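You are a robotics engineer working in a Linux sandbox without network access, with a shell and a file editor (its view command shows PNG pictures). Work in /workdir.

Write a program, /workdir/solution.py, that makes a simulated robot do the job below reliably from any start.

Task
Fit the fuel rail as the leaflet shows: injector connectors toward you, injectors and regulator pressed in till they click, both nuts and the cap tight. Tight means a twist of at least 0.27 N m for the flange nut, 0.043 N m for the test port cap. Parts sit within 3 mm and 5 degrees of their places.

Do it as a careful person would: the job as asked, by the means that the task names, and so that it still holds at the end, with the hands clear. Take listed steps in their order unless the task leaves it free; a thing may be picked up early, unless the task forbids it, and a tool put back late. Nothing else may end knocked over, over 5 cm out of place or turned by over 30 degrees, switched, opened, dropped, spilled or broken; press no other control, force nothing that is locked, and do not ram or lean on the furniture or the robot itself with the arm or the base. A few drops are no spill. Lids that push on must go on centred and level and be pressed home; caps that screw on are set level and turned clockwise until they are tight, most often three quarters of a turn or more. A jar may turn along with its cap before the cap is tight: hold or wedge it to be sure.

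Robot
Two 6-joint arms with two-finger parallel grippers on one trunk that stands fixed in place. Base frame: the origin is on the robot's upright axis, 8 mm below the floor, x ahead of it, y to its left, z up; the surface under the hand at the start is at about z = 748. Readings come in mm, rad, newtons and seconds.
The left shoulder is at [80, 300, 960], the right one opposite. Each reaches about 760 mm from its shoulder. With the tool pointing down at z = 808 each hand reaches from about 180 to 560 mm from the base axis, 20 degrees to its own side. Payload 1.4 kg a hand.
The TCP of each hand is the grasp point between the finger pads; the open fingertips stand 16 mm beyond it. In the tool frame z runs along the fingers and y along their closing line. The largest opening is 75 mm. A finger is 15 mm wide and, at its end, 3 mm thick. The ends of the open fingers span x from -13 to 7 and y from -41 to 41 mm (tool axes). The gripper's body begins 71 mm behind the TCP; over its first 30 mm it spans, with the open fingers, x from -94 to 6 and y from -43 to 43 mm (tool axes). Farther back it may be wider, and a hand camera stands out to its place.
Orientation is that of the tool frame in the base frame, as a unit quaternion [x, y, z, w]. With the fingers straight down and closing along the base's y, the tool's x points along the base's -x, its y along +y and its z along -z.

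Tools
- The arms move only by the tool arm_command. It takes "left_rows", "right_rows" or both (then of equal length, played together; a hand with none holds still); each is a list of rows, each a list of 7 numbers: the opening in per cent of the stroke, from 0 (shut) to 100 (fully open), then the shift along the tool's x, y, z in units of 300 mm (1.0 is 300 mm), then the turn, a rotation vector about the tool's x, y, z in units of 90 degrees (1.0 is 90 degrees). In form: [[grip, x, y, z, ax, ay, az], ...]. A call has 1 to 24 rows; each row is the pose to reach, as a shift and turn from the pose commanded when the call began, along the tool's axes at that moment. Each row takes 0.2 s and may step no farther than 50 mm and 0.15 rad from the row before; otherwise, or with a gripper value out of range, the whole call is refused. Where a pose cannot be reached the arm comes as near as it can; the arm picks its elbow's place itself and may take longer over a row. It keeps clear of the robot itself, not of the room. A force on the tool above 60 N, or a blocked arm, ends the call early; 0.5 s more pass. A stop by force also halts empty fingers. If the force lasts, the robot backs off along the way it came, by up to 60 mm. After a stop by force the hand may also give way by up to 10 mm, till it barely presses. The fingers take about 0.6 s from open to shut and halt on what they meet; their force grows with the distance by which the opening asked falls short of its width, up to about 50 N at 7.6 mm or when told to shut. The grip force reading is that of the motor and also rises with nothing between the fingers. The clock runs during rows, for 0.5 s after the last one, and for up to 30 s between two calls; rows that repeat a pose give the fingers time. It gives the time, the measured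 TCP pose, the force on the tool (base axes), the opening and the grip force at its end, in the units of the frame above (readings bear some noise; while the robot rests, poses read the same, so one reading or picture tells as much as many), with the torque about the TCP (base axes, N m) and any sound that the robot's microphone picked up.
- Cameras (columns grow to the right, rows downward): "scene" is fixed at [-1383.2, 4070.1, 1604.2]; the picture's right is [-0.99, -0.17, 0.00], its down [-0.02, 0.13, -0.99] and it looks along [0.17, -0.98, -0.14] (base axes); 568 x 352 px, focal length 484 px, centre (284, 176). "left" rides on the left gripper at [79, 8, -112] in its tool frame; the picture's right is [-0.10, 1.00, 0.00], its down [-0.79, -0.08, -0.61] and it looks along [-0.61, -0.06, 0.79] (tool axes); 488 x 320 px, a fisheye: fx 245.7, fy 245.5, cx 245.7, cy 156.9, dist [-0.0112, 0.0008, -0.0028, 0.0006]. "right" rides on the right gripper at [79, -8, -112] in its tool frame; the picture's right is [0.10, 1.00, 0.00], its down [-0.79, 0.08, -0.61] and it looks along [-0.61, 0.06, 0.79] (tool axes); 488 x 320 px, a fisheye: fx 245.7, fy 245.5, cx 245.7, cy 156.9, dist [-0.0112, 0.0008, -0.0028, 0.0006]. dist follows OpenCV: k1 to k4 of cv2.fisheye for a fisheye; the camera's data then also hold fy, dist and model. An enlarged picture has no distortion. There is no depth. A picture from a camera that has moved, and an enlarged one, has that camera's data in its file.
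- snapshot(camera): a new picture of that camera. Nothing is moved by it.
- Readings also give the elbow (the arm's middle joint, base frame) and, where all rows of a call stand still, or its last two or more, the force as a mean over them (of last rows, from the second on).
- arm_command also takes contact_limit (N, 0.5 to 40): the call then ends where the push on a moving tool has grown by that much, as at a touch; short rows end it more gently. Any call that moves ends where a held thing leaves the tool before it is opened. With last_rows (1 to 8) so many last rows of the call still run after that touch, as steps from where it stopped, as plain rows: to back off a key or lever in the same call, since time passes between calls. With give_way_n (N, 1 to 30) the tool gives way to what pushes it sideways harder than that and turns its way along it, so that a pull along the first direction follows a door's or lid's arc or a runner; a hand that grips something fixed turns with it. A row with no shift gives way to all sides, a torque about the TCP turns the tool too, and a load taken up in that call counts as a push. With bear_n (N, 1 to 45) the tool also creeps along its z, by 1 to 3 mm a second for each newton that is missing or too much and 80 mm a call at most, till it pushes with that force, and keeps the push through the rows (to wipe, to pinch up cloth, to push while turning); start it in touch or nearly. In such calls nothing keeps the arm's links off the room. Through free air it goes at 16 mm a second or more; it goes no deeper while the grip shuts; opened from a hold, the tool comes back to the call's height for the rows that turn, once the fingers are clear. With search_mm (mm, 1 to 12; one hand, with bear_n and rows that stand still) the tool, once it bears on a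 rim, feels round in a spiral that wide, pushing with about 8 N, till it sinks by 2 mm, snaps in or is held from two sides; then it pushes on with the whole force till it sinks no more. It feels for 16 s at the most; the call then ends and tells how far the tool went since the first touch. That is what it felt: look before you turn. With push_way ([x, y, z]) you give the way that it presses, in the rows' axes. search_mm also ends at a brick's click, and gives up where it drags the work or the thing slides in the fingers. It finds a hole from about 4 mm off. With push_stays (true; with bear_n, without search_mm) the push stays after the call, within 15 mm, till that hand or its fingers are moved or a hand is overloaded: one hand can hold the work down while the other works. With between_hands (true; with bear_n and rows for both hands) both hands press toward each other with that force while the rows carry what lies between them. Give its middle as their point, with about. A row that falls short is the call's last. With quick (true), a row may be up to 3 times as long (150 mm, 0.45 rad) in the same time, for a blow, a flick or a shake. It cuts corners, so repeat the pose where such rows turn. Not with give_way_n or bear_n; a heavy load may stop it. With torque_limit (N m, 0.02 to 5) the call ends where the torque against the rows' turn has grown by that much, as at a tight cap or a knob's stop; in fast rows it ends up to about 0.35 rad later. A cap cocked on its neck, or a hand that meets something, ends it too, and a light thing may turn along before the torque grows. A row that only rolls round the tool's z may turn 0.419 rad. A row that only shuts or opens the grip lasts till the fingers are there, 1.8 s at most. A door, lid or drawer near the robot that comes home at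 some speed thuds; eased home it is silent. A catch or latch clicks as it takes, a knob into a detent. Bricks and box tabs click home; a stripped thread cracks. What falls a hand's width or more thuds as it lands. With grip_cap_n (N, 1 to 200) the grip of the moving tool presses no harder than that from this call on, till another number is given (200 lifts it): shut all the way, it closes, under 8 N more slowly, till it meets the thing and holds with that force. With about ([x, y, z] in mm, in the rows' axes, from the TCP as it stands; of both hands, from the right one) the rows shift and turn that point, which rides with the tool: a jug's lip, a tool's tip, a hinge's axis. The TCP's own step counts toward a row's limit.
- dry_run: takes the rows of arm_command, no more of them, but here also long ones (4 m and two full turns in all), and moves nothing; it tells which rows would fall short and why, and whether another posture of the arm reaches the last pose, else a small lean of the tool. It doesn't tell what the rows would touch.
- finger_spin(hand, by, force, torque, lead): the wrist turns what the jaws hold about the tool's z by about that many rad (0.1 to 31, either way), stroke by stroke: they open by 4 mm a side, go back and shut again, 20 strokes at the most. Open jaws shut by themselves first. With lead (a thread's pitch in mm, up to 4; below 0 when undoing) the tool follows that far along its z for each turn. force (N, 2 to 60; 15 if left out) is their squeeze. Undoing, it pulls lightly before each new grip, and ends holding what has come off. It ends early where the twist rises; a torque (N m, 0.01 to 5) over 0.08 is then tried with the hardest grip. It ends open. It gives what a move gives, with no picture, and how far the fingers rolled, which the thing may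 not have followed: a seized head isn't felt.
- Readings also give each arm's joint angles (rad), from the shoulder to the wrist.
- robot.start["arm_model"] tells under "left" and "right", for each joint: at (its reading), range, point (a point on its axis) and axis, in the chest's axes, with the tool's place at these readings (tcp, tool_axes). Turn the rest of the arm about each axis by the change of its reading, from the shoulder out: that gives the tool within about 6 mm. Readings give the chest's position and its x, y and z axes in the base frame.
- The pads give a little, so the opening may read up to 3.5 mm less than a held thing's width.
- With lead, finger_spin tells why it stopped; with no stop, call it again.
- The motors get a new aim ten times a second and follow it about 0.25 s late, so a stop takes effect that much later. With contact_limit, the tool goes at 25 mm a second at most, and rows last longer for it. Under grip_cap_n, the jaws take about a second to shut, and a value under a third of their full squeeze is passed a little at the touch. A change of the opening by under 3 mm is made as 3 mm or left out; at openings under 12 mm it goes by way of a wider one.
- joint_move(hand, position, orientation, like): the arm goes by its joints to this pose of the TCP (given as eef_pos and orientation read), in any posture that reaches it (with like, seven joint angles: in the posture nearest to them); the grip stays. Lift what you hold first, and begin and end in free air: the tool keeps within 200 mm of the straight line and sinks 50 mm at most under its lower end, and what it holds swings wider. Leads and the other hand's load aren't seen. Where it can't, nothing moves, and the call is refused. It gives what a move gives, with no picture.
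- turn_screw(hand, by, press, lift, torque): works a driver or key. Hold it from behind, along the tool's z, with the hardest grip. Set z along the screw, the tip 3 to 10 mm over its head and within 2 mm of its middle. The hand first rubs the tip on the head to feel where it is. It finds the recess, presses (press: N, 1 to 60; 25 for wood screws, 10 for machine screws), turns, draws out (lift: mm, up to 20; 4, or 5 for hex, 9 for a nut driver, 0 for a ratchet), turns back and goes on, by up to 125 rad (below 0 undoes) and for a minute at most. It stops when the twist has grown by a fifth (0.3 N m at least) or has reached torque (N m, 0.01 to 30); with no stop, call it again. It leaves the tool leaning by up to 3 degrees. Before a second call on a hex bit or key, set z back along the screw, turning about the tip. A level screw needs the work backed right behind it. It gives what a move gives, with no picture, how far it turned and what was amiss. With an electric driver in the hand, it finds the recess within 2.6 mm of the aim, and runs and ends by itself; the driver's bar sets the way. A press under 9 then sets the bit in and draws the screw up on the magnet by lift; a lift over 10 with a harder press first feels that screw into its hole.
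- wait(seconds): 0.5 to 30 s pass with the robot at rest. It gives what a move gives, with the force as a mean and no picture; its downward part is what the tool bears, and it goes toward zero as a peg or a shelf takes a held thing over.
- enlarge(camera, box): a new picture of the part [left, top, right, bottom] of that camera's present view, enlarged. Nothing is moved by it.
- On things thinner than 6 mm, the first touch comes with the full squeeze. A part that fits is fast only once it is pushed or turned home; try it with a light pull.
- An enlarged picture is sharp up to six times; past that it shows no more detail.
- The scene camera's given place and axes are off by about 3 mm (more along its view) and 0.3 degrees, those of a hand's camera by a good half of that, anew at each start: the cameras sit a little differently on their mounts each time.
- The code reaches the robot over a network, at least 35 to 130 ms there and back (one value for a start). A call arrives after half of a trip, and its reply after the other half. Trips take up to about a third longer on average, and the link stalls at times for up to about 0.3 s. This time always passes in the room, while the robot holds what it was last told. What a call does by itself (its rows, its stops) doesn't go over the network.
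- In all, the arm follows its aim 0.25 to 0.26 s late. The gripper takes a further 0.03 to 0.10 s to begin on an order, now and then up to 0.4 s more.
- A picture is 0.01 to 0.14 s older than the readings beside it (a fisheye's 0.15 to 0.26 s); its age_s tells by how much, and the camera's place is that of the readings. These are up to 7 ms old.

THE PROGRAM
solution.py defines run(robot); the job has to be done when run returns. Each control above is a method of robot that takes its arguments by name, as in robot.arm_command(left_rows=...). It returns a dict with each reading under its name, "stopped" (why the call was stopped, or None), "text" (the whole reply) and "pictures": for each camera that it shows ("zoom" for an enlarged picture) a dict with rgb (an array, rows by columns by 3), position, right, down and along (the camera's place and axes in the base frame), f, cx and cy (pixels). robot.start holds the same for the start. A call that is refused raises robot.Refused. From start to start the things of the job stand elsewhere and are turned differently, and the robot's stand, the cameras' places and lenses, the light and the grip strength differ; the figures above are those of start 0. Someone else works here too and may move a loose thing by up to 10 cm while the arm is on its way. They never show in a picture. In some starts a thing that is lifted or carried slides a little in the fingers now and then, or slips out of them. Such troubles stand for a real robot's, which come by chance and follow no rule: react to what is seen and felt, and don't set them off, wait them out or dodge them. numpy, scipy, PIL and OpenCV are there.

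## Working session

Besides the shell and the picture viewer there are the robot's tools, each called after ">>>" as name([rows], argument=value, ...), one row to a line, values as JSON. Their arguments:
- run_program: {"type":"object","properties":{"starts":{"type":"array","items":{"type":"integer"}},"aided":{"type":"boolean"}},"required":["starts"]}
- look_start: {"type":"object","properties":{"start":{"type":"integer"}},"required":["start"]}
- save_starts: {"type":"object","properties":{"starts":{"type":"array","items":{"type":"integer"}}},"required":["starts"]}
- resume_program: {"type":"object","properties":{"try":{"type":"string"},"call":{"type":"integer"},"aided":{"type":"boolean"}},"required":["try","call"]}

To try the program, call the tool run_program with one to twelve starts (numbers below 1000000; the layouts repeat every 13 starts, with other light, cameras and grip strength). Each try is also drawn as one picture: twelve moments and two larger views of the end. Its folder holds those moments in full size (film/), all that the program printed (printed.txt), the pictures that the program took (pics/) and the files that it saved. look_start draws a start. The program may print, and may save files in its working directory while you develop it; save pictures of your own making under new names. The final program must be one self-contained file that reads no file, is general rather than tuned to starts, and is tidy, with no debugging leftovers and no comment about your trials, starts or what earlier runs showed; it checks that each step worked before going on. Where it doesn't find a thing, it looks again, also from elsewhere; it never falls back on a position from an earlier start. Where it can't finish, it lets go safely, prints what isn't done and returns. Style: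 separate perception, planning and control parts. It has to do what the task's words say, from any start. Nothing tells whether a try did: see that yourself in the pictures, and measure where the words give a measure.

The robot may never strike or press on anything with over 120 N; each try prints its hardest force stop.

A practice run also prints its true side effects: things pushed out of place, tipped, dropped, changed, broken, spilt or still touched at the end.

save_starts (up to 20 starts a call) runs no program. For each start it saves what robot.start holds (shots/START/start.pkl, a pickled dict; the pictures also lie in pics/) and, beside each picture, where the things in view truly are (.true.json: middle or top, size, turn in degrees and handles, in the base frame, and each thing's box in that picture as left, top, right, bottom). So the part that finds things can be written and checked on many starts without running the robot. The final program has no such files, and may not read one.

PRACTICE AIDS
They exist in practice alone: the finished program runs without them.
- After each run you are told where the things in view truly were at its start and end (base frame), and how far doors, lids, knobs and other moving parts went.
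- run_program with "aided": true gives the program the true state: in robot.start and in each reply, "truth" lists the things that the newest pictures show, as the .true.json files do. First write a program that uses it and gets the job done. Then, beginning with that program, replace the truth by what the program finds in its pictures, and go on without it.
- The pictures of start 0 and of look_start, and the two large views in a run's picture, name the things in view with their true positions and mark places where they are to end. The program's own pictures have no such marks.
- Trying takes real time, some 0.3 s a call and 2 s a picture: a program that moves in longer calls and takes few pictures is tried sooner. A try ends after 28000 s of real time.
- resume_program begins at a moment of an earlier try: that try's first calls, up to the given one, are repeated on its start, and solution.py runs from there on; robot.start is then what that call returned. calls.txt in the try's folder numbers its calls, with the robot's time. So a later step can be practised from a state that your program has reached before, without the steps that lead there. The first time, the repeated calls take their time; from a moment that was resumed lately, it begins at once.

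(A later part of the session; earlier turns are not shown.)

```bash
cd /workdir && ls -la . src dev runs && wc -l src/*.py dev/*.py
```

```text
.:
total 116
drwxr-xr-x  8 agent agent  4096 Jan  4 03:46 .
drwxr-xr-x 22 root  root   4096 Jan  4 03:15 ..
drwxr-xr-x  2 agent agent  4096 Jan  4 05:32 dev
drwxr-xr-x  2 agent agent  4096 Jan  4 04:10 pics
drwxr-xr-x 35 agent agent  4096 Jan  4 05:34 runs
drwxr-xr-x 22 agent agent  4096 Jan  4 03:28 shots
-rw-r--r--  1 agent agent 76691 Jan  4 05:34 solution.py
drwxr-xr-x  2 agent agent  4096 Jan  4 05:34 src
drwxr-xr-x  3 agent agent  4096 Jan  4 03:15 start0

dev:
total 400
drwxr-xr-x 2 agent agent  4096 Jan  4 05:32 .
drwxr-xr-x 8 agent agent  4096 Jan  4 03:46 ..
-rw-r--r-- 1 agent agent  1022 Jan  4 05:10 an1.py
-rw-r--r-- 1 agent agent  2985 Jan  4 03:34 arm1.py
-rw-r--r-- 1 agent agent  1965 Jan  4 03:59 arm2.py
-rw-r--r-- 1 agent agent  2495 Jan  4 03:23 base0.py
-rw-r--r-- 1 agent agent   808 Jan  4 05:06 build.py
-rw-r--r-- 1 agent agent 78195 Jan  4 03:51 cal1.pkl
-rw-r--r-- 1 agent agent  1571 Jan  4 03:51 cal1.py
-rw-r--r-- 1 agent agent  2931 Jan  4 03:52 cal2.py
-rw-r--r-- 1 agent agent   316 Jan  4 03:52 cal3.py
-rw-r--r-- 1 agent agent   622 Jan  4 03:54 cal4.py
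-rw-r--r-- 1 agent agent  1111 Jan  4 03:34 collect1.py
-rw-r--r-- 1 agent agent  1563 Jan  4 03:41 collect2.py
-rw-r--r-- 1 agent agent  3771 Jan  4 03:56 dimfit.py
-rw-r--r-- 1 agent agent   948 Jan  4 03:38 dl.py
-rw-r--r-- 1 agent agent  2248 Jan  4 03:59 exp1.py
-rw-r--r-- 1 agent agent  3113 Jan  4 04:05 exp2.py
-rw-r--r-- 1 agent agent  1361 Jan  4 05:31 fake.py
-rw-r--r-- 1 agent agent   660 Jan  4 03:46 fit1.py
-rw-r--r-- 1 agent agent 34086 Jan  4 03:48 fit2.pkl
-rw-r--r-- 1 agent agent  1155 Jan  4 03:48 fit2.py
-rw-r--r-- 1 agent agent 34207 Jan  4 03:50 fit3.pkl
-rw-r--r-- 1 agent agent   945 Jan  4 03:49 fit3.py
-rw-r--r-- 1 agent agent 34207 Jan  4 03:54 fit4.pkl
-rw-r--r-- 1 agent agent  1475 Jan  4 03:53 fit4.py
-rw-r--r-- 1 agent agent  2432 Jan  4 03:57 fitf.py
-rw-r--r-- 1 agent agent  1902 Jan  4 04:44 fitp.py
-rw-r--r-- 1 agent agent   830 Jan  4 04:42 fitp2.py
-rw-r--r-- 1 agent agent  1804 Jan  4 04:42 fitp3.py
-rw-r--r-- 1 agent agent   848 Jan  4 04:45 fitq.py
-rw-r--r-- 1 agent agent  2171 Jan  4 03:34 kin.py
-rw-r--r-- 1 agent agent  1359 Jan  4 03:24 kin0.py
-rw-r--r-- 1 agent agent  1163 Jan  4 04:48 lag.py
-rw-r--r-- 1 agent agent  1618 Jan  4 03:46 models0.py
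-rw-r--r-- 1 agent agent  1901 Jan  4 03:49 models1.py
-rw-r--r-- 1 agent agent  6149 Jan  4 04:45 models2.py
-rw-r--r-- 1 agent agent  1154 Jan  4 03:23 mont.py
-rw-r--r-- 1 agent agent   343 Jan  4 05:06 mounts.py
-rw-r--r-- 1 agent agent 26021 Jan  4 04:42 obs0.pkl
-rw-r--r-- 1 agent agent  1807 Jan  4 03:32 ortho.py
-rw-r--r-- 1 agent agent   978 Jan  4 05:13 plot.py
-rw-r--r-- 1 agent agent  1005 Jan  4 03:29 survey1.py
-rw-r--r-- 1 agent agent   662 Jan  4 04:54 sv.py
-rw-r--r-- 1 agent agent   467 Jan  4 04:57 t.py
-rw-r--r-- 1 agent agent  3172 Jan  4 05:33 vt.py
-rw-r--r-- 1 agent agent  3542 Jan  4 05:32 wrap.py
-rw-r--r-- 1 agent agent   471 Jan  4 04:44 x0.pkl
-rw-r--r-- 1 agent agent   365 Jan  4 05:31 x1.py
-rw-r--r-- 1 agent agent  1754 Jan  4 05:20 x2.py

runs:
total 140
drwxr-xr-x 35 agent agent 4096 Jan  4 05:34 .
drwxr-xr-x  8 agent agent 4096 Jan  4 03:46 ..
drwxr-xr-x  3 agent agent 4096 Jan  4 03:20 002_start1
drwxr-xr-x  4 agent agent 4096 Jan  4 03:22 003_start0
drwxr-xr-x  4 agent agent 4096 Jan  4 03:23 004_start0
drwxr-xr-x  4 agent agent 4096 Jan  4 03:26 005_start0
drwxr-xr-x  4 agent agent 4096 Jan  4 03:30 007_start0
drwxr-xr-x  4 agent agent 4096 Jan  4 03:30 007_start1
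drwxr-xr-x  4 agent agent 4096 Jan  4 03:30 007_start2
drwxr-xr-x  4 agent agent 4096 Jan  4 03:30 007_start3
drwxr-xr-x  4 agent agent 4096 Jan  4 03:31 008_start10
drwxr-xr-x  4 agent agent 4096 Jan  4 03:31 008_start11
drwxr-xr-x  4 agent agent 4096 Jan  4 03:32 008_start12
drwxr-xr-x  4 agent agent 4096 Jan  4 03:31 008_start4
drwxr-xr-x  4 agent agent 4096 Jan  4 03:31 008_start5
drwxr-xr-x  4 agent agent 4096 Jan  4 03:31 008_start6
drwxr-xr-x  4 agent agent 4096 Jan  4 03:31 008_start7
drwxr-xr-x  4 agent agent 4096 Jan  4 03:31 008_start8
drwxr-xr-x  4 agent agent 4096 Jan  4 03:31 008_start9
drwxr-xr-x  4 agent agent 4096 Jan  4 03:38 009_start0
drwxr-xr-x  4 agent agent 4096 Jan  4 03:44 010_start0
drwxr-xr-x  4 agent agent 4096 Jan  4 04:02 011_start0
drwxr-xr-x  4 agent agent 4096 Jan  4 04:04 012_start0
drwxr-xr-x  4 agent agent 4096 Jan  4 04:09 013_start0
drwxr-xr-x  4 agent agent 4096 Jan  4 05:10 014_start2
drwxr-xr-x  4 agent agent 4096 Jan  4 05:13 015_start2
drwxr-xr-x  4 agent agent 4096 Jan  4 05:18 016_start2
drwxr-xr-x  4 agent agent 4096 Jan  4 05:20 017_start2
drwxr-xr-x  4 agent agent 4096 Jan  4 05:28 018_start2
drwxr-xr-x  4 agent agent 4096 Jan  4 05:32 019_start0
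drwxr-xr-x  4 agent agent 4096 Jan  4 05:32 019_start1
drwxr-xr-x  4 agent agent 4096 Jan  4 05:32 019_start2
drwxr-xr-x  4 agent agent 4096 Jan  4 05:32 019_start3
drwxr-xr-x  4 agent agent 4096 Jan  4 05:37 020_start0
drwxr-xr-x  4 agent agent 4096 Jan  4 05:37 020_start1

src:
total 92
drwxr-xr-x 2 agent agent  4096 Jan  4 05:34 .
drwxr-xr-x 8 agent agent  4096 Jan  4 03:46 ..
-rw-r--r-- 1 agent agent  7294 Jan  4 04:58 a_geometry.py
-rw-r--r-- 1 agent agent 10192 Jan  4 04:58 b_shape.py
-rw-r--r-- 1 agent agent 13620 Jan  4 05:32 c_things.py
-rw-r--r-- 1 agent agent 13599 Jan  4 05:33 d_vision.py
-rw-r--r-- 1 agent agent  6783 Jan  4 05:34 e_calibration.py
-rw-r--r-- 1 agent agent  7713 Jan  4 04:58 g_planning.py
-rw-r--r-- 1 agent agent  7586 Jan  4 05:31 h_control.py
-rw-r--r-- 1 agent agent  5966 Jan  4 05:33 i_survey.py
   215 src/a_geometry.py
   218 src/b_shape.py
   291 src/c_things.py
   253 src/d_vision.py
   130 src/e_calibration.py
   156 src/g_planning.py
   143 src/h_control.py
   125 src/i_survey.py
    19 dev/an1.py
    48 dev/arm1.py
    36 dev/arm2.py
    42 dev/base0.py
    15 dev/build.py
    24 dev/cal1.py
    51 dev/cal2.py
     5 dev/cal3.py
    15 dev/cal4.py
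    21 dev/collect1.py
    29 dev/collect2.py
    56 dev/dimfit.py
    16 dev/dl.py
    35 dev/exp1.py
    36 dev/exp2.py
    21 dev/fake.py
    11 dev/fit1.py
    16 dev/fit2.py
    10 dev/fit3.py
    21 dev/fit4.py
    36 dev/fitf.py
    22 dev/fitp.py
    10 dev/fitp2.py
    27 dev/fitp3.py
    11 dev/fitq.py
    32 dev/kin.py
    26 dev/kin0.py
    18 dev/lag.py
    26 dev/models0.py
    22 dev/models1.py
    70 dev/models2.py
    22 dev/mont.py
     6 dev/mounts.py
    31 dev/ortho.py
    14 dev/plot.py
    19 dev/survey1.py
    14 dev/sv.py
     8 dev/t.py
    55 dev/vt.py
    73 dev/wrap.py
    10 dev/x1.py
    24 dev/x2.py
  2634 total
```

```bash
cd /workdir && cat src/a_geometry.py src/b_shape.py src/c_things.py
```

```text
"""Fits a fuel rail to its manifold with two arms and their hand cameras.

The file has five parts: geometry, shapes of the things, perception, planning
and control, and the job itself.  Lengths are in mm, angles in rad unless named
otherwise, and a pose is a 4 x 4 matrix.
"""
import re
from functools import cached_property, lru_cache

import cv2
import numpy as np
from scipy.optimize import least_squares
from scipy.spatial import ConvexHull
from scipy.spatial.transform import Rotation

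# =============================================================================
# Geometry
# =============================================================================

X, Y, Z = np.eye(3)
DEG = np.pi / 180


def unit(v):
    v = np.asarray(v, float)
    return v / np.maximum(np.linalg.norm(v, axis=-1, keepdims=True), 1e-12)


def length(v):
    return np.linalg.norm(v, axis=-1)


def dot(a, b):
    return np.sum(a * b, axis=-1)


def wrap(angle):
    return (angle + np.pi) % (2 * np.pi) - np.pi


def angle_between(a, b):
    return np.arccos(np.clip(dot(unit(a), unit(b)), -1, 1))


def heading(v):
    return np.arctan2(v[..., 1], v[..., 0])


def rot(axis, angle):
    """Rotation matrices about the x (0), y (1) or z (2) axis."""
    angle = np.asarray(angle, float)
    matrix = np.zeros(angle.shape + (3, 3))
    i, j = (axis + 1) % 3, (axis + 2) % 3
    matrix[..., axis, axis] = 1
    matrix[..., i, i] = matrix[..., j, j] = np.cos(angle)
    matrix[..., j, i] = np.sin(angle)
    matrix[..., i, j] = -np.sin(angle)
    return matrix


def rotation(vector):
    return Rotation.from_rotvec(vector).as_matrix()


def rotation_vector(matrix):
    return Rotation.from_matrix(matrix).as_rotvec()


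def swing(a, b):
    """The shortest rotation that takes direction a to direction b."""
    axis = np.cross(a, b)
    if length(axis) < 1e-9:
        axis = square_to(a)
    return rotation(unit(axis) * angle_between(a, b))


def square_to(v):
    return unit(np.cross(v, X if abs(unit(v)[0]) < 0.8 else Y))


def transposed(matrix):
    return np.swapaxes(matrix, -1, -2)


def turned(matrix, v):
    return np.einsum('...ij,...j->...i', matrix, v)


def pose(position=(0, 0, 0), axes=np.eye(3)):
    position, axes = np.asarray(position, float), np.asarray(axes, float)
    result = np.zeros(np.broadcast_shapes(position.shape[:-1], axes.shape[:-2]) + (4, 4))
    result[..., :3, :3] = axes
    result[..., :3, 3] = position
    result[..., 3, 3] = 1
    return result


def place_of(frame):
    return frame[..., :3, 3]


def axes_of(frame):
    return frame[..., :3, :3]


def axis_of(frame, index=2):
    return frame[..., :3, index]


def inverse(frame):
    back = transposed(axes_of(frame))
    return pose(-turned(back, place_of(frame)), back)


def carry(frame, points):
    """Points given in a frame, in that frame's parent."""
    return np.asarray(points, float) @ transposed(axes_of(frame)) + place_of(frame)


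def shifted(frame, shift):
    return pose(place_of(frame) + shift, axes_of(frame))


def nudged(frame, step):
    """The frame moved by step[:3] and turned about its own origin by step[3:]."""
    return pose(place_of(frame) + step[..., :3], rotation(step[..., 3:]) @ axes_of(frame))


def difference(goal, frame):
    """The step for which nudged(frame, step) is the goal."""
    turn = rotation_vector(axes_of(goal) @ transposed(axes_of(frame)))
    return np.concatenate([place_of(goal) - place_of(frame), turn], axis=-1)


def turned_about(frame, point, matrix):
    return pose(point + turned(matrix, place_of(frame) - point), matrix @ axes_of(frame))


def lever(arm):
    """Turns a step of a frame into the step of a point that rides at arm from it."""
    matrix = np.eye(6)
    matrix[:3, 3:] = np.cross(np.eye(3), arm).T
    return matrix


def spread(shift, turn_deg, axes=np.eye(3)):
    """Covariance of a step, from standard deviations along and about the given axes."""
    sigma = np.r_[np.broadcast_to(shift, 3), np.broadcast_to(turn_deg, 3) * DEG]
    frame = np.kron(np.eye(2), axes)
    return frame @ np.diag(sigma ** 2) @ frame.T


def spread_at(covariance, arm):
    """The covariance of a step of a frame, as that of a frame that rides at arm from it."""
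    return lever(arm) @ covariance @ lever(arm).T


class Kinematics:
    """Closed-form kinematics of one arm; both arms use the same signs of the angles."""

    OFFSET, UPPER, WRIST = 20.0, 264.0, 74.0
    FORE = np.array([245.0, 0.0, 60.0])
    TOOL = np.array([44.0, 0.0, 166.3])
    TOOL_AXES = np.array([[0, 0, 1.0], [0, 1, 0], [-1, 0, 0]])
    LIMITS = np.array([[-2.58, 2.58], [-1.536, 2.059], [-1.536, 1.484],
                       [-1.536, 1.536], [-1.536, 1.536], [-2.059, 2.059]])

    def __init__(self, side):
        self.sign = 1 if side == 'left' else -1
        self.base = np.array([60.0, 300.0 * self.sign, 960.0])

    def chain(self, q):
        """Tool pose, a point on each joint's axis, and each joint's axis."""
        q = np.asarray(q, float)
        column = rot(2, q[..., 0])
        upper = column @ rot(1, q[..., 1])
        fore = upper @ rot(1, q[..., 2])
        wrist = fore @ rot(1, q[..., 3])
        hand = wrist @ rot(2, q[..., 4])
        tool = hand @ rot(0, q[..., 5]) @ self.TOOL_AXES
        shoulder = self.base + self.OFFSET * column[..., 0]
        elbow = shoulder + self.UPPER * upper[..., 2]
        knuckle = elbow + fore @ self.FORE
        centre = knuckle + self.WRIST * wrist[..., 0]
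        points = [np.broadcast_to(self.base, elbow.shape), shoulder, elbow, knuckle, centre, centre]
        axes = [column[..., 2]] + [column[..., 1]] * 3 + [wrist[..., 2], hand[..., 0]]
        return pose(centre + tool @ self.TOOL, tool), np.stack(points, -2), np.stack(axes, -2)

    def forward(self, q):
        return self.chain(q)[0]

    def jacobian(self, q):
        tool, points, axes = self.chain(q)
        linear = np.cross(axes, place_of(tool)[..., None, :] - points)
        return transposed(np.concatenate([linear, axes], axis=-1))

    def solve(self, tool):
        """Joint angles for tool poses, and how far they keep from the limits (< 0: no reach)."""
        centre = place_of(tool) - axes_of(tool) @ self.TOOL - self.base
        yaw = heading(centre)
        local = rot(2, -yaw) @ axes_of(tool) @ self.TOOL_AXES.T
        lean = np.arcsin(np.clip(local[..., 1, 0], -1, 1))
        pitch = np.arctan2(-local[..., 2, 0], local[..., 0, 0])
        pitch = np.where(pitch < -1.5, pitch + 2 * np.pi, pitch)
        roll = np.arctan2(-local[..., 1, 2], local[..., 1, 1])
        out = length(centre[..., :2]) - self.OFFSET - self.WRIST * np.cos(pitch)
        up = centre[..., 2] + self.WRIST * np.sin(pitch)
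        fore = length(self.FORE)
        cosine = (out ** 2 + up ** 2 - self.UPPER ** 2 - fore ** 2) / (2 * self.UPPER * fore)
        bend = np.arccos(np.clip(cosine, -1, 1))
        shoulder = np.arctan2(out, up) - np.arctan2(fore * np.sin(bend), self.UPPER + fore * np.cos(bend))
        elbow = bend - np.arctan2(self.FORE[0], self.FORE[2])
        q = np.stack([yaw, shoulder, elbow, pitch - shoulder - elbow, lean, roll], axis=-1)
        margin = np.minimum(q - self.LIMITS[:, 0], self.LIMITS[:, 1] - q).min(axis=-1)
        return q, np.minimum(margin, np.where(cosine < 1, bend - 0.3, 0.7 - cosine))


# =============================================================================
# Shapes
# =============================================================================

class Shape:
    """A rigid thing's surfaces (to hide things), edges (to be seen) and bulk (to be avoided)."""

    def __init__(self):
        self.cones = np.zeros((0, 10))    # origin, axis, r0, z0, r1, z1
        self.hulls = []                   # planes of convex bodies
        self.edges = np.zeros((0, 11))    # point, tangent or axis, radius, slope, side, spacing, group
        self.rods = np.zeros((0, 8))      # middle, axis, radius, half length
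        self.boxes = np.zeros((0, 15))    # middle, half sizes, axes
        self.colour, self.tinted = None, np.zeros((0, 3))    # points that show a telling colour
        self.groups = 0

    @staticmethod
    def _stations(span):
        count = max(2, int(span / 0.7))
        return (np.arange(count) + 0.5) / count

    def _mark(self, points, directions, span, radius=0.0, slope=0.0, side=0.0):
        rows = np.zeros((len(points), 11))
        rows[:, :3], rows[:, 3:6], rows[:, 6] = points, directions, radius
        rows[:, 7:] = slope, side, span / len(points), self.groups
        self.edges = np.vstack([self.edges, rows])
        self.groups += 1

    def line(self, a, b):
        a, b = np.array(a, float), np.array(b, float)
        span = length(b - a)
        self._mark(a + self._stations(span)[:, None] * (b - a), unit(b - a), span)

    def loop(self, corners):
        for a, b in zip(corners, np.roll(corners, -1, axis=0)):
            self.line(a, b)

    def circle(self, centre, axis, radius):
        u = square_to(axis)
        v = np.cross(axis, u)
        angle = 2 * np.pi * self._stations(2 * np.pi * radius)[:, None]
        self._mark(centre + radius * (np.cos(angle) * u + np.sin(angle) * v),
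                   np.cos(angle) * v - np.sin(angle) * u, 2 * np.pi * radius)

    def lathe(self, origin, axis, profile):
        """A turned body.  Profile rows are (radius, height, flags): 'o' shows the circle
        there, '|' the outline from there to the next row."""
        origin = np.array(origin, float)
        for (r0, z0, flags), following in zip(profile, profile[1:] + [None]):
            if 'o' in flags:
                self.circle(origin + z0 * axis, axis, r0)
            if following is None:
                break
            r1, z1 = following[:2]
            z1 = z1 if abs(z1 - z0) > 1e-3 else z0 + 1e-3
            self.cones = np.vstack([self.cones, [*origin, *axis, r0, z0, r1, z1]])
            if '|' in flags:
                span = np.hypot(r1 - r0, z1 - z0)
                part = self._stations(span)
                for side in (-1, 1):
                    self._mark(origin + (z0 + part[:, None] * (z1 - z0)) * axis, axis, span,
                               r0 + part * (r1 - r0), (r1 - r0) / (z1 - z0), side)

    def hull(self, corners):
        self.hulls.append(np.unique(np.round(ConvexHull(corners).equations, 6), axis=0))

    def block(self, low, high):
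        """A box that hides things and is to be avoided."""
        self.hull([(x, y, z) for x in (low[0], high[0]) for y in (low[1], high[1]) for z in (low[2], high[2])])
        self.box(low, high)

    def box(self, low, high, frame=np.eye(4)):
        low, high = np.array(low, float), np.array(high, float)
        row = [*carry(frame, (low + high) / 2), *np.abs(high - low) / 2, *axes_of(frame).ravel()]
        self.boxes = np.vstack([self.boxes, row])

    def rod(self, origin, axis, radius, z0, z1):
        middle = np.array(origin, float) + axis * (z0 + z1) / 2
        self.rods = np.vstack([self.rods, [*middle, *axis, radius, abs(z1 - z0) / 2]])

    def edge_points(self, eye):
        """Edge samples as seen from eye: points, tangents, points to test for sight, validity."""
        points, tangents = self.edges[:, :3].copy(), self.edges[:, 3:6].copy()
        probes, valid = points.copy(), np.ones(len(points), bool)
        rows = np.flatnonzero(self.edges[:, 8])
        centre, axis = points[rows], tangents[rows]
        radius, slope, side = self.edges[rows, 6:9].T
        height = dot(eye - centre, axis)
        across = eye - centre - height[:, None] * axis
        cosine = (radius + slope * height) / np.maximum(length(across), 1e-6)
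        valid[rows] = np.abs(cosine) < 0.95
        sine = side * np.sqrt(np.maximum(1 - cosine ** 2, 0))
        radial = cosine[:, None] * unit(across) + sine[:, None] * np.cross(axis, unit(across))
        points[rows] = centre + radius[:, None] * radial
        probes[rows] = points[rows] + 0.1 * radial
        tangents[rows] = unit(axis + slope[:, None] * radial)
        return points, tangents, probes, valid

    def first_hit(self, eye, rays):
        """Distance along each ray from eye to the nearest surface."""
        nearest = np.full(len(rays), np.inf)
        if len(self.cones):
            origin, axis = self.cones[:, :3], self.cones[:, 3:6]
            r0, z0, r1, z1 = self.cones[:, 6:].T
            middle = origin + axis * (z0 + z1)[:, None] / 2 - eye
            bound = np.maximum(r0, r1) ** 2 + (z1 - z0) ** 2 / 4
            ray, cone = np.nonzero(dot(middle, middle) - (rays @ middle.T) ** 2 < bound)
            start = (eye - origin)[cone]
            height, climb = dot(start, axis[cone]), dot(rays[ray], axis[cone])
            slope = ((r1 - r0) / (z1 - z0))[cone]
            radius = r0[cone] + slope * (height - z0[cone])
            a = 1 - climb ** 2 * (1 + slope ** 2)
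            b = dot(start, rays[ray]) - climb * (height + slope * radius)
            c = dot(start, start) - height ** 2 - radius ** 2
            root = b * b - a * c
            a = np.where(np.abs(a) < 1e-12, 1e-12, a)
            for sign in (-1, 1):
                t = (-b + sign * np.sqrt(np.abs(root))) / a
                z = height + t * climb
                hit = (root > 0) & (t > 0) & ((z - z0[cone]) * (z - z1[cone]) <= 0)
                np.minimum.at(nearest, ray[hit], t[hit])
        for planes in self.hulls:
            rate = rays @ planes[:, :3].T
            t = -(planes[:, :3] @ eye + planes[:, 3]) / np.where(np.abs(rate) < 1e-9, 1e-9, rate)
            enter = np.where(rate < -1e-9, t, 0).max(axis=1)
            leave = np.where(rate < -1e-9, np.inf, t).min(axis=1)
            nearest = np.where((enter < leave) & (enter > 0), np.minimum(nearest, enter), nearest)
        return nearest

    @cached_property
    def bounds(self):
        """Low and high corner of each box and rod of the bulk."""
        extents = [np.abs(box[6:].reshape(3, 3)) @ box[3:6] for box in self.boxes]
        extents += [rod[7] * np.abs(rod[3:6]) + rod[6] * np.sqrt(1 - rod[3:6] ** 2) for rod in self.rods]
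        middles = np.vstack([self.boxes[:, :3], self.rods[:, :3]])
        return middles - extents, middles + extents

    @cached_property
    def middle(self):
        return (self.bounds[0].min(axis=0) + self.bounds[1].max(axis=0)) / 2

    @cached_property
    def size(self):
        return self.bounds[1].max(axis=0) - self.bounds[0].min(axis=0)

    @cached_property
    def balls(self):
        """Rows of centre and radius that stand for the bulk while it is carried."""
        rows = []
        for low, high in zip(*self.bounds):
            radius = max(np.min(high - low) / 2, 3.0)
            steps = [np.linspace(a + radius, b - radius, int(np.ceil((b - a) / (1.6 * radius))))
                     if b - a > 2.4 * radius else [(a + b) / 2] for a, b in zip(low, high)]
            rows += [(x, y, z, 1.1 * radius) for x in steps[0] for y in steps[1] for z in steps[2]]
        return np.array(rows)

    def distance(self, points, horizon):
< truncated lines 375-391 >
...]
            outside = np.sqrt(np.maximum(out, 0) ** 2 + np.maximum(end, 0) ** 2)
            gaps = np.minimum(gaps, outside + np.minimum(np.maximum(out, end), 0))
        nearest[rows] = gaps
        return nearest


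class Thing:
    """A shape at a pose, with the job's common size factor."""

    def __init__(self, kind, shape, frame, scale=1.0):
        self.kind, self.shape, self.frame, self.scale = kind, shape, frame, scale

    def at(self, frame):
        return Thing(self.kind, self.shape, frame, self.scale)

    @property
    def place(self):
        return place_of(self.frame)

    @property
    def middle(self):
        return self.point(self.shape.middle)

    @property
    def size(self):
        return self.shape.size * self.scale

    def point(self, local):
        return carry(self.frame, np.asarray(local, float) * self.scale)

    def local(self, points):
        return carry(inverse(self.frame), points) / self.scale

    def first_hit(self, eye, rays):
        return self.shape.first_hit(self.local(eye), rays @ axes_of(self.frame)) * self.scale

    def balls(self):
        balls = self.shape.balls * self.scale
        return np.column_stack([carry(self.frame, balls[:, :3]), balls[:, 3]])

    def distance(self, points, horizon=60.0):
        return self.shape.distance(self.local(points), horizon / self.scale) * self.scale
# The things at size factor 1.  Each stands on its origin with z up; x points away from the robot
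# and y to its left when the thing is fitted.

ORIGIN = np.zeros(3)
PITCH = 91.0
BOSS_Y = PITCH * np.array([1.5, 0.5, -0.5, -1.5])
BOSS_TOP, SEAL_FLOOR = 71.1, 66.1
STUD_X, STUD_Y, POST_TOP, STUD_TOP = 45.2, (PITCH, -PITCH), 110.9, 154.5
PLATE = ((-65.6, -202.2, 0), (130.7, 202.2, 6))
SEAL_HEIGHT, SPACER_HEIGHT, NUT_HEIGHT, CAP_HEIGHT = 10.9, 27.2, 9.0, 17.0
NOZZLE, INJECTOR_HEIGHT, SPIGOT = 19.3, 78.9, 11.9
BAR_SIDE, BAR_LOW, BAR_TOP, TAB_LOW, TAB_TOP = 10.75, 14.9, 34.2, 16.0, 19.2
PORT_Y, PORT_FOOT, PORT_TOP = 160.6, 39.7, 48.7
SOCKET_Y, SOCKET_TOP = -160.9, 47.0
BLOCK_PITCH, BLOCK_HALF = 64.2, (133.7, 69.5)
SEAL_BLOCK_TOP, PARTS_BLOCK_TOP = 28.6, 21.3
SEAL_SPOTS = [(BLOCK_PITCH * k, 37.3, SEAL_BLOCK_TOP) for k in (-1.5, -0.5, 0.5, 1.5)]
INJECTOR_HOLES = [(BLOCK_PITCH * k, -26.8, SEAL_BLOCK_TOP) for k in (-1.5, -0.5, 0.5, 1.5)]
SPACER_SPOTS = [(BLOCK_PITCH * k, 34.5, PARTS_BLOCK_TOP) for k in (-1.5, -0.5)]
NUT_SPOTS = [(BLOCK_PITCH * k, -34.5, PARTS_BLOCK_TOP) for k in (-1.5, -0.5)]
CAP_SPOT, REGULATOR_HOLE = (37.0, -35.0, PARTS_BLOCK_TOP), (36.1, 30.6, PARTS_BLOCK_TOP)


def rectangle(low, high, z):
    return np.array([(low[0], low[1], z), (high[0], low[1], z), (high[0], high[1], z), (low[0], high[1], z)])


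def manifold_shape():
    shape = Shape()
    shape.block(*PLATE)
    for z in (0, 6):
        shape.loop(rectangle(*PLATE, z))
    for near, far in ((-38.7, -25.9), (93.1, 106.2)):
        shape.hull([(x, side * y, z) for x in (near, far) for side in (-1, 1)
                    for y, z in ((175.8, 6), (175.8, 49.7), (171.8, 57.7))])
        shape.box((near, -175.8, 0), (far, 175.8, 57.7))
        for x in (near, far):
            for z in (6, 57.7):
                shape.line((x, -166, z), (x, 166, z))
            for y in (-175.8, 175.8):
                shape.line((x, y, 16), (x, y, 47.7))
    for y in BOSS_Y:
        shape.lathe((0, y, 0), Z, [(17.5, 30, ''), (17.5, 46, '|'), (17.5, 67.5, 'o|'), (17.5, BOSS_TOP, 'o'),
                                   (13.6, BOSS_TOP, 'o'), (13, 69.1, 'o'), (13, SEAL_FLOOR, 'o'),
                                   (7, SEAL_FLOOR, 'o'), (7, 52, '')])
        shape.lathe((0, y, 30.1), X, [(21.9, -25.9, 'o|'), (21.9, 93.1, 'o')])
        shape.circle(np.array([-38.7, y, 30.1]), X, 18.3)
        shape.rod((0, y, 0), Z, 17.5, 30, BOSS_TOP)
        shape.rod((0, y, 30.1), X, 21.9, -26, 93)
    for y in STUD_Y:
        shape.lathe((STUD_X, y, 0), Z, [(14, 6, ''), (12.3, 53, '|'), (10.2, POST_TOP, 'o'), (4.1, POST_TOP, 'o|'),
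                                        (4.1, STUD_TOP - 1, ''), (3.5, STUD_TOP, 'o'), (0, STUD_TOP, '')])
        shape.block((STUD_X - 4, y - 30, 6), (STUD_X + 4, y + 30, 44))
        shape.rod((STUD_X, y, 0), Z, 13, 6, 60)
        shape.rod((STUD_X, y, 0), Z, 11, 60, POST_TOP)
        shape.rod((STUD_X, y, 0), Z, 4.1, POST_TOP, STUD_TOP)
    for y in (-PITCH, 0, PITCH):
        shape.circle(np.array([-38.7, y, 47.6]), X, 4.1)
    for x in (-52.9, 120.7):
        for y in (-191.6, 191.6):
            shape.lathe((x, y, 0), Z, [(8.5, 6, ''), (8.5, 6.8, 'o'), (5.5, 6.8, ''), (5.5, 11, ''), (0, 11, '')])
            shape.rod((x, y, 0), Z, 6.5, 6, 11)
    return shape


def ring_shape(radius, height, bore, bevel):
    shape = Shape()
    shape.lathe(ORIGIN, Z, [(bore, 1.3, 'o'), (bore + 1.3, 0, 'o'), (radius - bevel, 0, ''), (radius, bevel, 'o|'),
                            (radius, height - bevel, 'o'), (radius - bevel, height, 'o'),
                            (bore + 1.3, height, 'o'), (bore, height - 1.3, 'o'), (bore, 1.3, '')])
    shape.rod(ORIGIN, Z, radius, 0, height)
    return shape


def seal_shape():
    shape = ring_shape(11.9, SEAL_HEIGHT, 7.05, 1.1)
    shape.colour = 'black'
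    shape.tinted = np.array([(9.6 * np.cos(k), 9.6 * np.sin(k), 9.5) for k in np.arange(8) * np.pi / 4])
    return shape


def cap_shape():
    shape = Shape()
    shape.lathe(ORIGIN, Z, [(0, 0, ''), (7.2, 0, 'o|'), (7.2, 10.7, 'o|'), (7.2, 15.9, 'o'), (3.5, 16.7, ''),
                            (0, CAP_HEIGHT, '')])
    shape.rod(ORIGIN, Z, 7.2, 0, CAP_HEIGHT)
    shape.colour, shape.tinted = 'black', np.array([(0, 0, z) for z in (1, 4, 7, 10)])
    return shape


def nut_shape():
    """Its flats face along y and at every 60 degrees from there."""
    shape = Shape()
    shape.lathe(ORIGIN, Z, [(4.6, 0, ''), (9.3, 0, 'o'), (9.3, 1.6, 'o'), (7, 2.5, ''), (4.6, 2.5, '')])
    shape.circle(NUT_HEIGHT * Z, Z, 4.6)
    corners = np.array([(8.1 * np.cos(k), 8.1 * np.sin(k), 0) for k in np.arange(6) * np.pi / 3])
    shape.hull(np.vstack([corners + 1.6 * Z, corners + NUT_HEIGHT * Z]))
    shape.loop(corners + NUT_HEIGHT * Z)
    for corner in corners:
        shape.line(corner + 2.5 * Z, corner + NUT_HEIGHT * Z)
    shape.rod(ORIGIN, Z, 9.3, 0, 1.6)
    shape.rod(ORIGIN, Z, 7, 1.6, NUT_HEIGHT)
    return shape


def regulator_shape():
    shape = Shape()
    shape.lathe(ORIGIN, Z, [(0, 0, ''), (4.5, 0, 'o|'), (6.4, 3.2, '|'), (6.4, SPIGOT, 'o'), (10.6, SPIGOT, '|'),
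                            (17.2, 16.2, 'o|'), (17.2, 25.8, 'o'), (19.8, 25.8, 'o|'), (19.8, 29.1, 'o'),
                            (17.1, 29.1, 'o|'), (17.1, 39.8, '|'), (13.9, 44.2, 'o'), (2.3, 44.2, '|'),
                            (2.3, 53.1, ''), (3.1, 53.1, '|'), (2.1, 57.2, 'o'), (0, 57.2, '')])
    for radius, low, high in ((6.4, 0, SPIGOT), (13, SPIGOT, 44.2), (17.2, 16, 40.5), (19.8, 25.8, 29.1),
                              (3, 44.2, 57.2)):
        shape.rod(ORIGIN, Z, radius, low, high)
    return shape


def injector_shape():
    """Its connector points along -x."""
    shape = Shape()
    shape.lathe(ORIGIN, Z, [(0, 0, ''), (4.2, 0, 'o|'), (6.4, 4.4, '|'), (6.4, NOZZLE, 'o'), (9.5, NOZZLE, 'o'),
                            (11.2, 20.9, 'o|'), (11.2, 36.4, 'o|'), (11.2, 54.8, '|'), (8.5, 58.9, 'o'),
                            (5.9, 58.9, 'o|'), (5.9, 69.5, 'o|'), (7.8, 71.6, '|'), (5.9, 75.4, 'o|'),
                            (4.9, INJECTOR_HEIGHT, 'o'), (0, INJECTOR_HEIGHT, '')])
    shape.block((-28.5, -8.5, 40.9), (-5, 8.5, 54.7))
    end = np.array([(-28.5, y, z) for y, z in ((-8.5, 40.9), (8.5, 40.9), (8.5, 54.7), (-8.5, 54.7))])
    shape.loop(end)
    for corner in end:
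        shape.line(corner, corner + 19 * X)
    for radius, low, high in ((6.4, 0, NOZZLE), (11.2, 20, 56), (5.9, 56, INJECTOR_HEIGHT), (7.8, 70.5, 73.5)):
        shape.rod(ORIGIN, Z, radius, low, high)
    shape.colour = 'green'
    shape.tinted = np.array([(x, y, z) for x in (5, -4, -14, -23) for y in (-3, 3) for z in (45, 51)])
    return shape


def rail_shape():
    shape = Shape()

    def section(y, inset=0.0):
        side, low, top, bevel = BAR_SIDE - inset, BAR_LOW + inset, BAR_TOP - inset, 3.2 - inset
        return np.array([(sign * x, y, z) for sign in (-1, 1) for x, z in
                         ((side - bevel, low), (side, low + bevel), (side, top - bevel), (side - bevel, top))])

    shape.hull(np.vstack([section(-177), section(177), section(-180.3, 3), section(180.3, 3)]))
    shape.box((-BAR_SIDE, -180.3, BAR_LOW), (BAR_SIDE, 180.3, BAR_TOP))
    for a, b in zip(section(-176), section(176)):
        shape.line(a, b)
    for y in (-180.3, 180.3):
        shape.loop(np.array([(-7.6, y, 18), (-7.6, y, 31), (7.6, y, 31), (7.6, y, 18)]))
    for y in BOSS_Y:
        shape.lathe((0, y, 0), Z, [(0, 0, ''), (11.8, 0, 'o|'), (11.8, 15.5, 'o'), (7, 15.5, '')])
        shape.rod((0, y, 0), Z, 11.8, 0, 15.5)
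    shape.lathe((0, SOCKET_Y, 0), Z, [(10.5, BAR_TOP, 'o|'), (10.5, SOCKET_TOP, 'o'), (8.3, SOCKET_TOP, 'o'),
                                      (7.3, SOCKET_TOP - 1, 'o'), (7.3, BAR_TOP, '')])
    shape.rod((0, SOCKET_Y, 0), Z, 10.5, BAR_TOP, SOCKET_TOP)
    shape.lathe((0, PORT_Y, 0), Z, [(6.7, BAR_TOP, '|'), (6.7, PORT_FOOT, ''), (4.05, PORT_FOOT, 'o|'),
                                    (4.05, PORT_TOP, 'o'), (0, PORT_TOP + 0.5, '')])
    shape.rod((0, PORT_Y, 0), Z, 7, BAR_TOP, PORT_FOOT)
    shape.rod((0, PORT_Y, 0), Z, 4.05, PORT_FOOT, PORT_TOP)
    shape.lathe((0, 180.3, 24.5), Y, [(8, 0, ''), (8, 5, ''), (4.3, 5, '|'), (4.3, 17.5, ''), (5.3, 17.5, '|'),
                                      (3.6, 23.5, 'o'), (0, 23.5, '')])
    shape.rod((0, 180.3, 24.5), Y, 6, 0, 23.5)
    for y in STUD_Y:
        tip = [(STUD_X + 12.7 * np.cos(k), y + 12.7 * np.sin(k), TAB_TOP) for k in np.linspace(-80, 80, 9) * DEG]
        outline = np.array([(BAR_SIDE, y - 17.2, TAB_TOP), *tip, (BAR_SIDE, y + 17.2, TAB_TOP)])
        for a, b in zip(outline, outline[1:]):
            shape.line(a, b)
        shape.hull(np.vstack([outline, outline - (TAB_TOP - TAB_LOW) * Z]))
        shape.circle(np.array([STUD_X, y, TAB_TOP]), Z, 5.4)
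        shape.box((BAR_SIDE, y - 14.5, TAB_LOW), (STUD_X + 11, y + 14.5, TAB_TOP))
    shape.colour, shape.tinted = 'blue', np.array([(0, y, 28) for y in np.linspace(-140, 140, 15)])
    return shape


def block_shape(half, top, holes, bore=6.7):
    shape = Shape()
    low, high = (-half[0], -half[1], 0), (*half, top)
    shape.block(low, high)
    for z in (0, top):
        shape.loop(rectangle(low, high, z))
    for corner in rectangle(low, high, 0):
        shape.line(corner, corner + top * Z)
    for hole in holes:
        shape.circle(np.array(hole), Z, bore)
    return shape


def driver_shape():
    """The nut driver in its stand."""
    shape = block_shape((53.5, 34), 36.5, [(0, 0, 36.5)], bore=10)
    shape.lathe(ORIGIN, Z, [(4, 36.5, '|'), (4, 72, ''), (11, 72, '|'), (14.5, 77, '|'), (14.5, 143, '|'),
                            (11, 148, 'o'), (0, 148, '')])
    shape.rod(ORIGIN, Z, 19, 36.5, 152)
    shape.colour, shape.tinted = 'orange', np.array([(0, 0, z) for z in np.linspace(85, 140, 8)])
    return shape


def leaflet_shape():
    """The leaflet on its tent-shaped stand, with the origin in the middle of its front foot."""
    shape = Shape()
    lean, slope, half = 20 * DEG, 305.0, 227.0
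    ridge = slope * np.array([np.sin(lean), 0, np.cos(lean)])
    shape.hull([corner + side * half * Y for corner in (ORIGIN, ridge, 2 * ridge[0] * X) for side in (-1, 1)])
    shape.loop(np.array([half * Y, half * Y + ridge, ridge - half * Y, -half * Y]))
    shape.box((0, -half, 0), (90, half, slope), pose(axes=rot(1, lean)))
    return shape


def unknown_shape():
    """The space round the manifold in which things may stand that haven't been seen yet."""
    shape = Shape()
    shape.box((-260, -900, 0), (500, 900, 160))
    shape.box((200, -330, 0), (500, 330, 320))
    return shape


SHAPES = {
    'manifold': manifold_shape(),
    'seal': seal_shape(),
    'injector': injector_shape(),
    'spacer': ring_shape(9.5, SPACER_HEIGHT, 4.75, 0.5),
    'rail': rail_shape(),
    'nut': nut_shape(),
    'cap': cap_shape(),
    'regulator': regulator_shape(),
    'seal block': block_shape(BLOCK_HALF, SEAL_BLOCK_TOP, INJECTOR_HOLES),
    'parts block': block_shape(BLOCK_HALF, PARTS_BLOCK_TOP, [REGULATOR_HOLE]),
    'driver': driver_shape(),
    'leaflet': leaflet_shape(),
    'unknown': unknown_shape(),
}


def make(kind, frame, scale):
    return Thing(kind, SHAPES[kind], frame, scale)


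# The hand, in the tool frame.  Finger rows: z, x of the back edge, thickness.

FINGER = np.array([(16, -4, 2.8), (-11, -32, 7.7), (-36, -58, 18.3), (-46, -76, 22.5), (-51, -92, 24.7),
                   (-64, -92, 24.7)])
FINGER_FRONT, FULL_OPENING = 6.0, 75.0


@lru_cache(maxsize=128)
def hand_shape(opening):
    """What the hand hides from its own camera, with a millimetre to spare."""
    shape = Shape()
    for side in (-1, 1):
        for rows in (FINGER[:2], FINGER[1:]):
            shape.hull([(x, side * (opening / 2 + y), z + (z > 0)) for z, back, thickness in rows
                        for x in (back - 1, FINGER_FRONT + 1) for y in (-1, thickness + 1)])
    shape.hull([(x, y, z) for x in (-95, 8) for y in (-66, 66) for z in (-57, -250)])
    return shape


def finger_edges(opening):
    """The edges that the fingers show to their own camera."""
    shape = Shape()
    for side in (-1, 1):
        for ends in (((6, 2.77, 16), (5.8, 7.71, -11.05)), ((5.8, 7.71, -11.05), (5.5, 24.68, -51.11)),
                     ((-3.5, -0.49, 16), (-35, 1.32, -14)), ((5, 0.1, 16), (-2.5, 0.1, 16))):
            shape.line(*[(x, side * (opening / 2 + y), z) for x, y, z in ends])
    return shape


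def finger_balls():
    """Rows of centre and radius for the finger on the +y side of a shut hand."""
    rows = []
    for z in (14.5, 11.5, 8, 4, -1, -7, -14, -22, -31, -42, -55):
        back, thickness = (np.interp(-z, -FINGER[:, 0], FINGER[:, k]) for k in (1, 2))
        radius = thickness / 2
        first, last = FINGER_FRONT - radius, back + radius
        for x in np.linspace(first, last, int(np.ceil((first - last) / max(5, 1.7 * radius))) + 1):
            rows.append((x, radius, z, radius * (1 if z > -10 else 1.15)))
    return np.array(rows)


FINGER_BALLS = finger_balls()
BODY_BALLS = np.array([(x, y, -82, 25) for x in (-74, -44, -14) for y in (-23, 23)]
                      + [(-44, 0, z, 38) for z in (-118, -148, -178)]
                      + [(-80, 0, -105, 24), (8, 0, -127, 15), (32, 0, -127, 15), (56, 0, -127, 15),
                         (86, 0, -121, 24)])


def hand_balls(opening):
    """The bulk of the hand for one opening or an array of them."""
    half = np.asarray(opening, float)[..., None, None] / 2 * [0, 1, 0, 0]
    finger = FINGER_BALLS + half
    return np.concatenate([finger, finger * [1, -1, 1, 1], BODY_BALLS + 0 * half], axis=-2)
```

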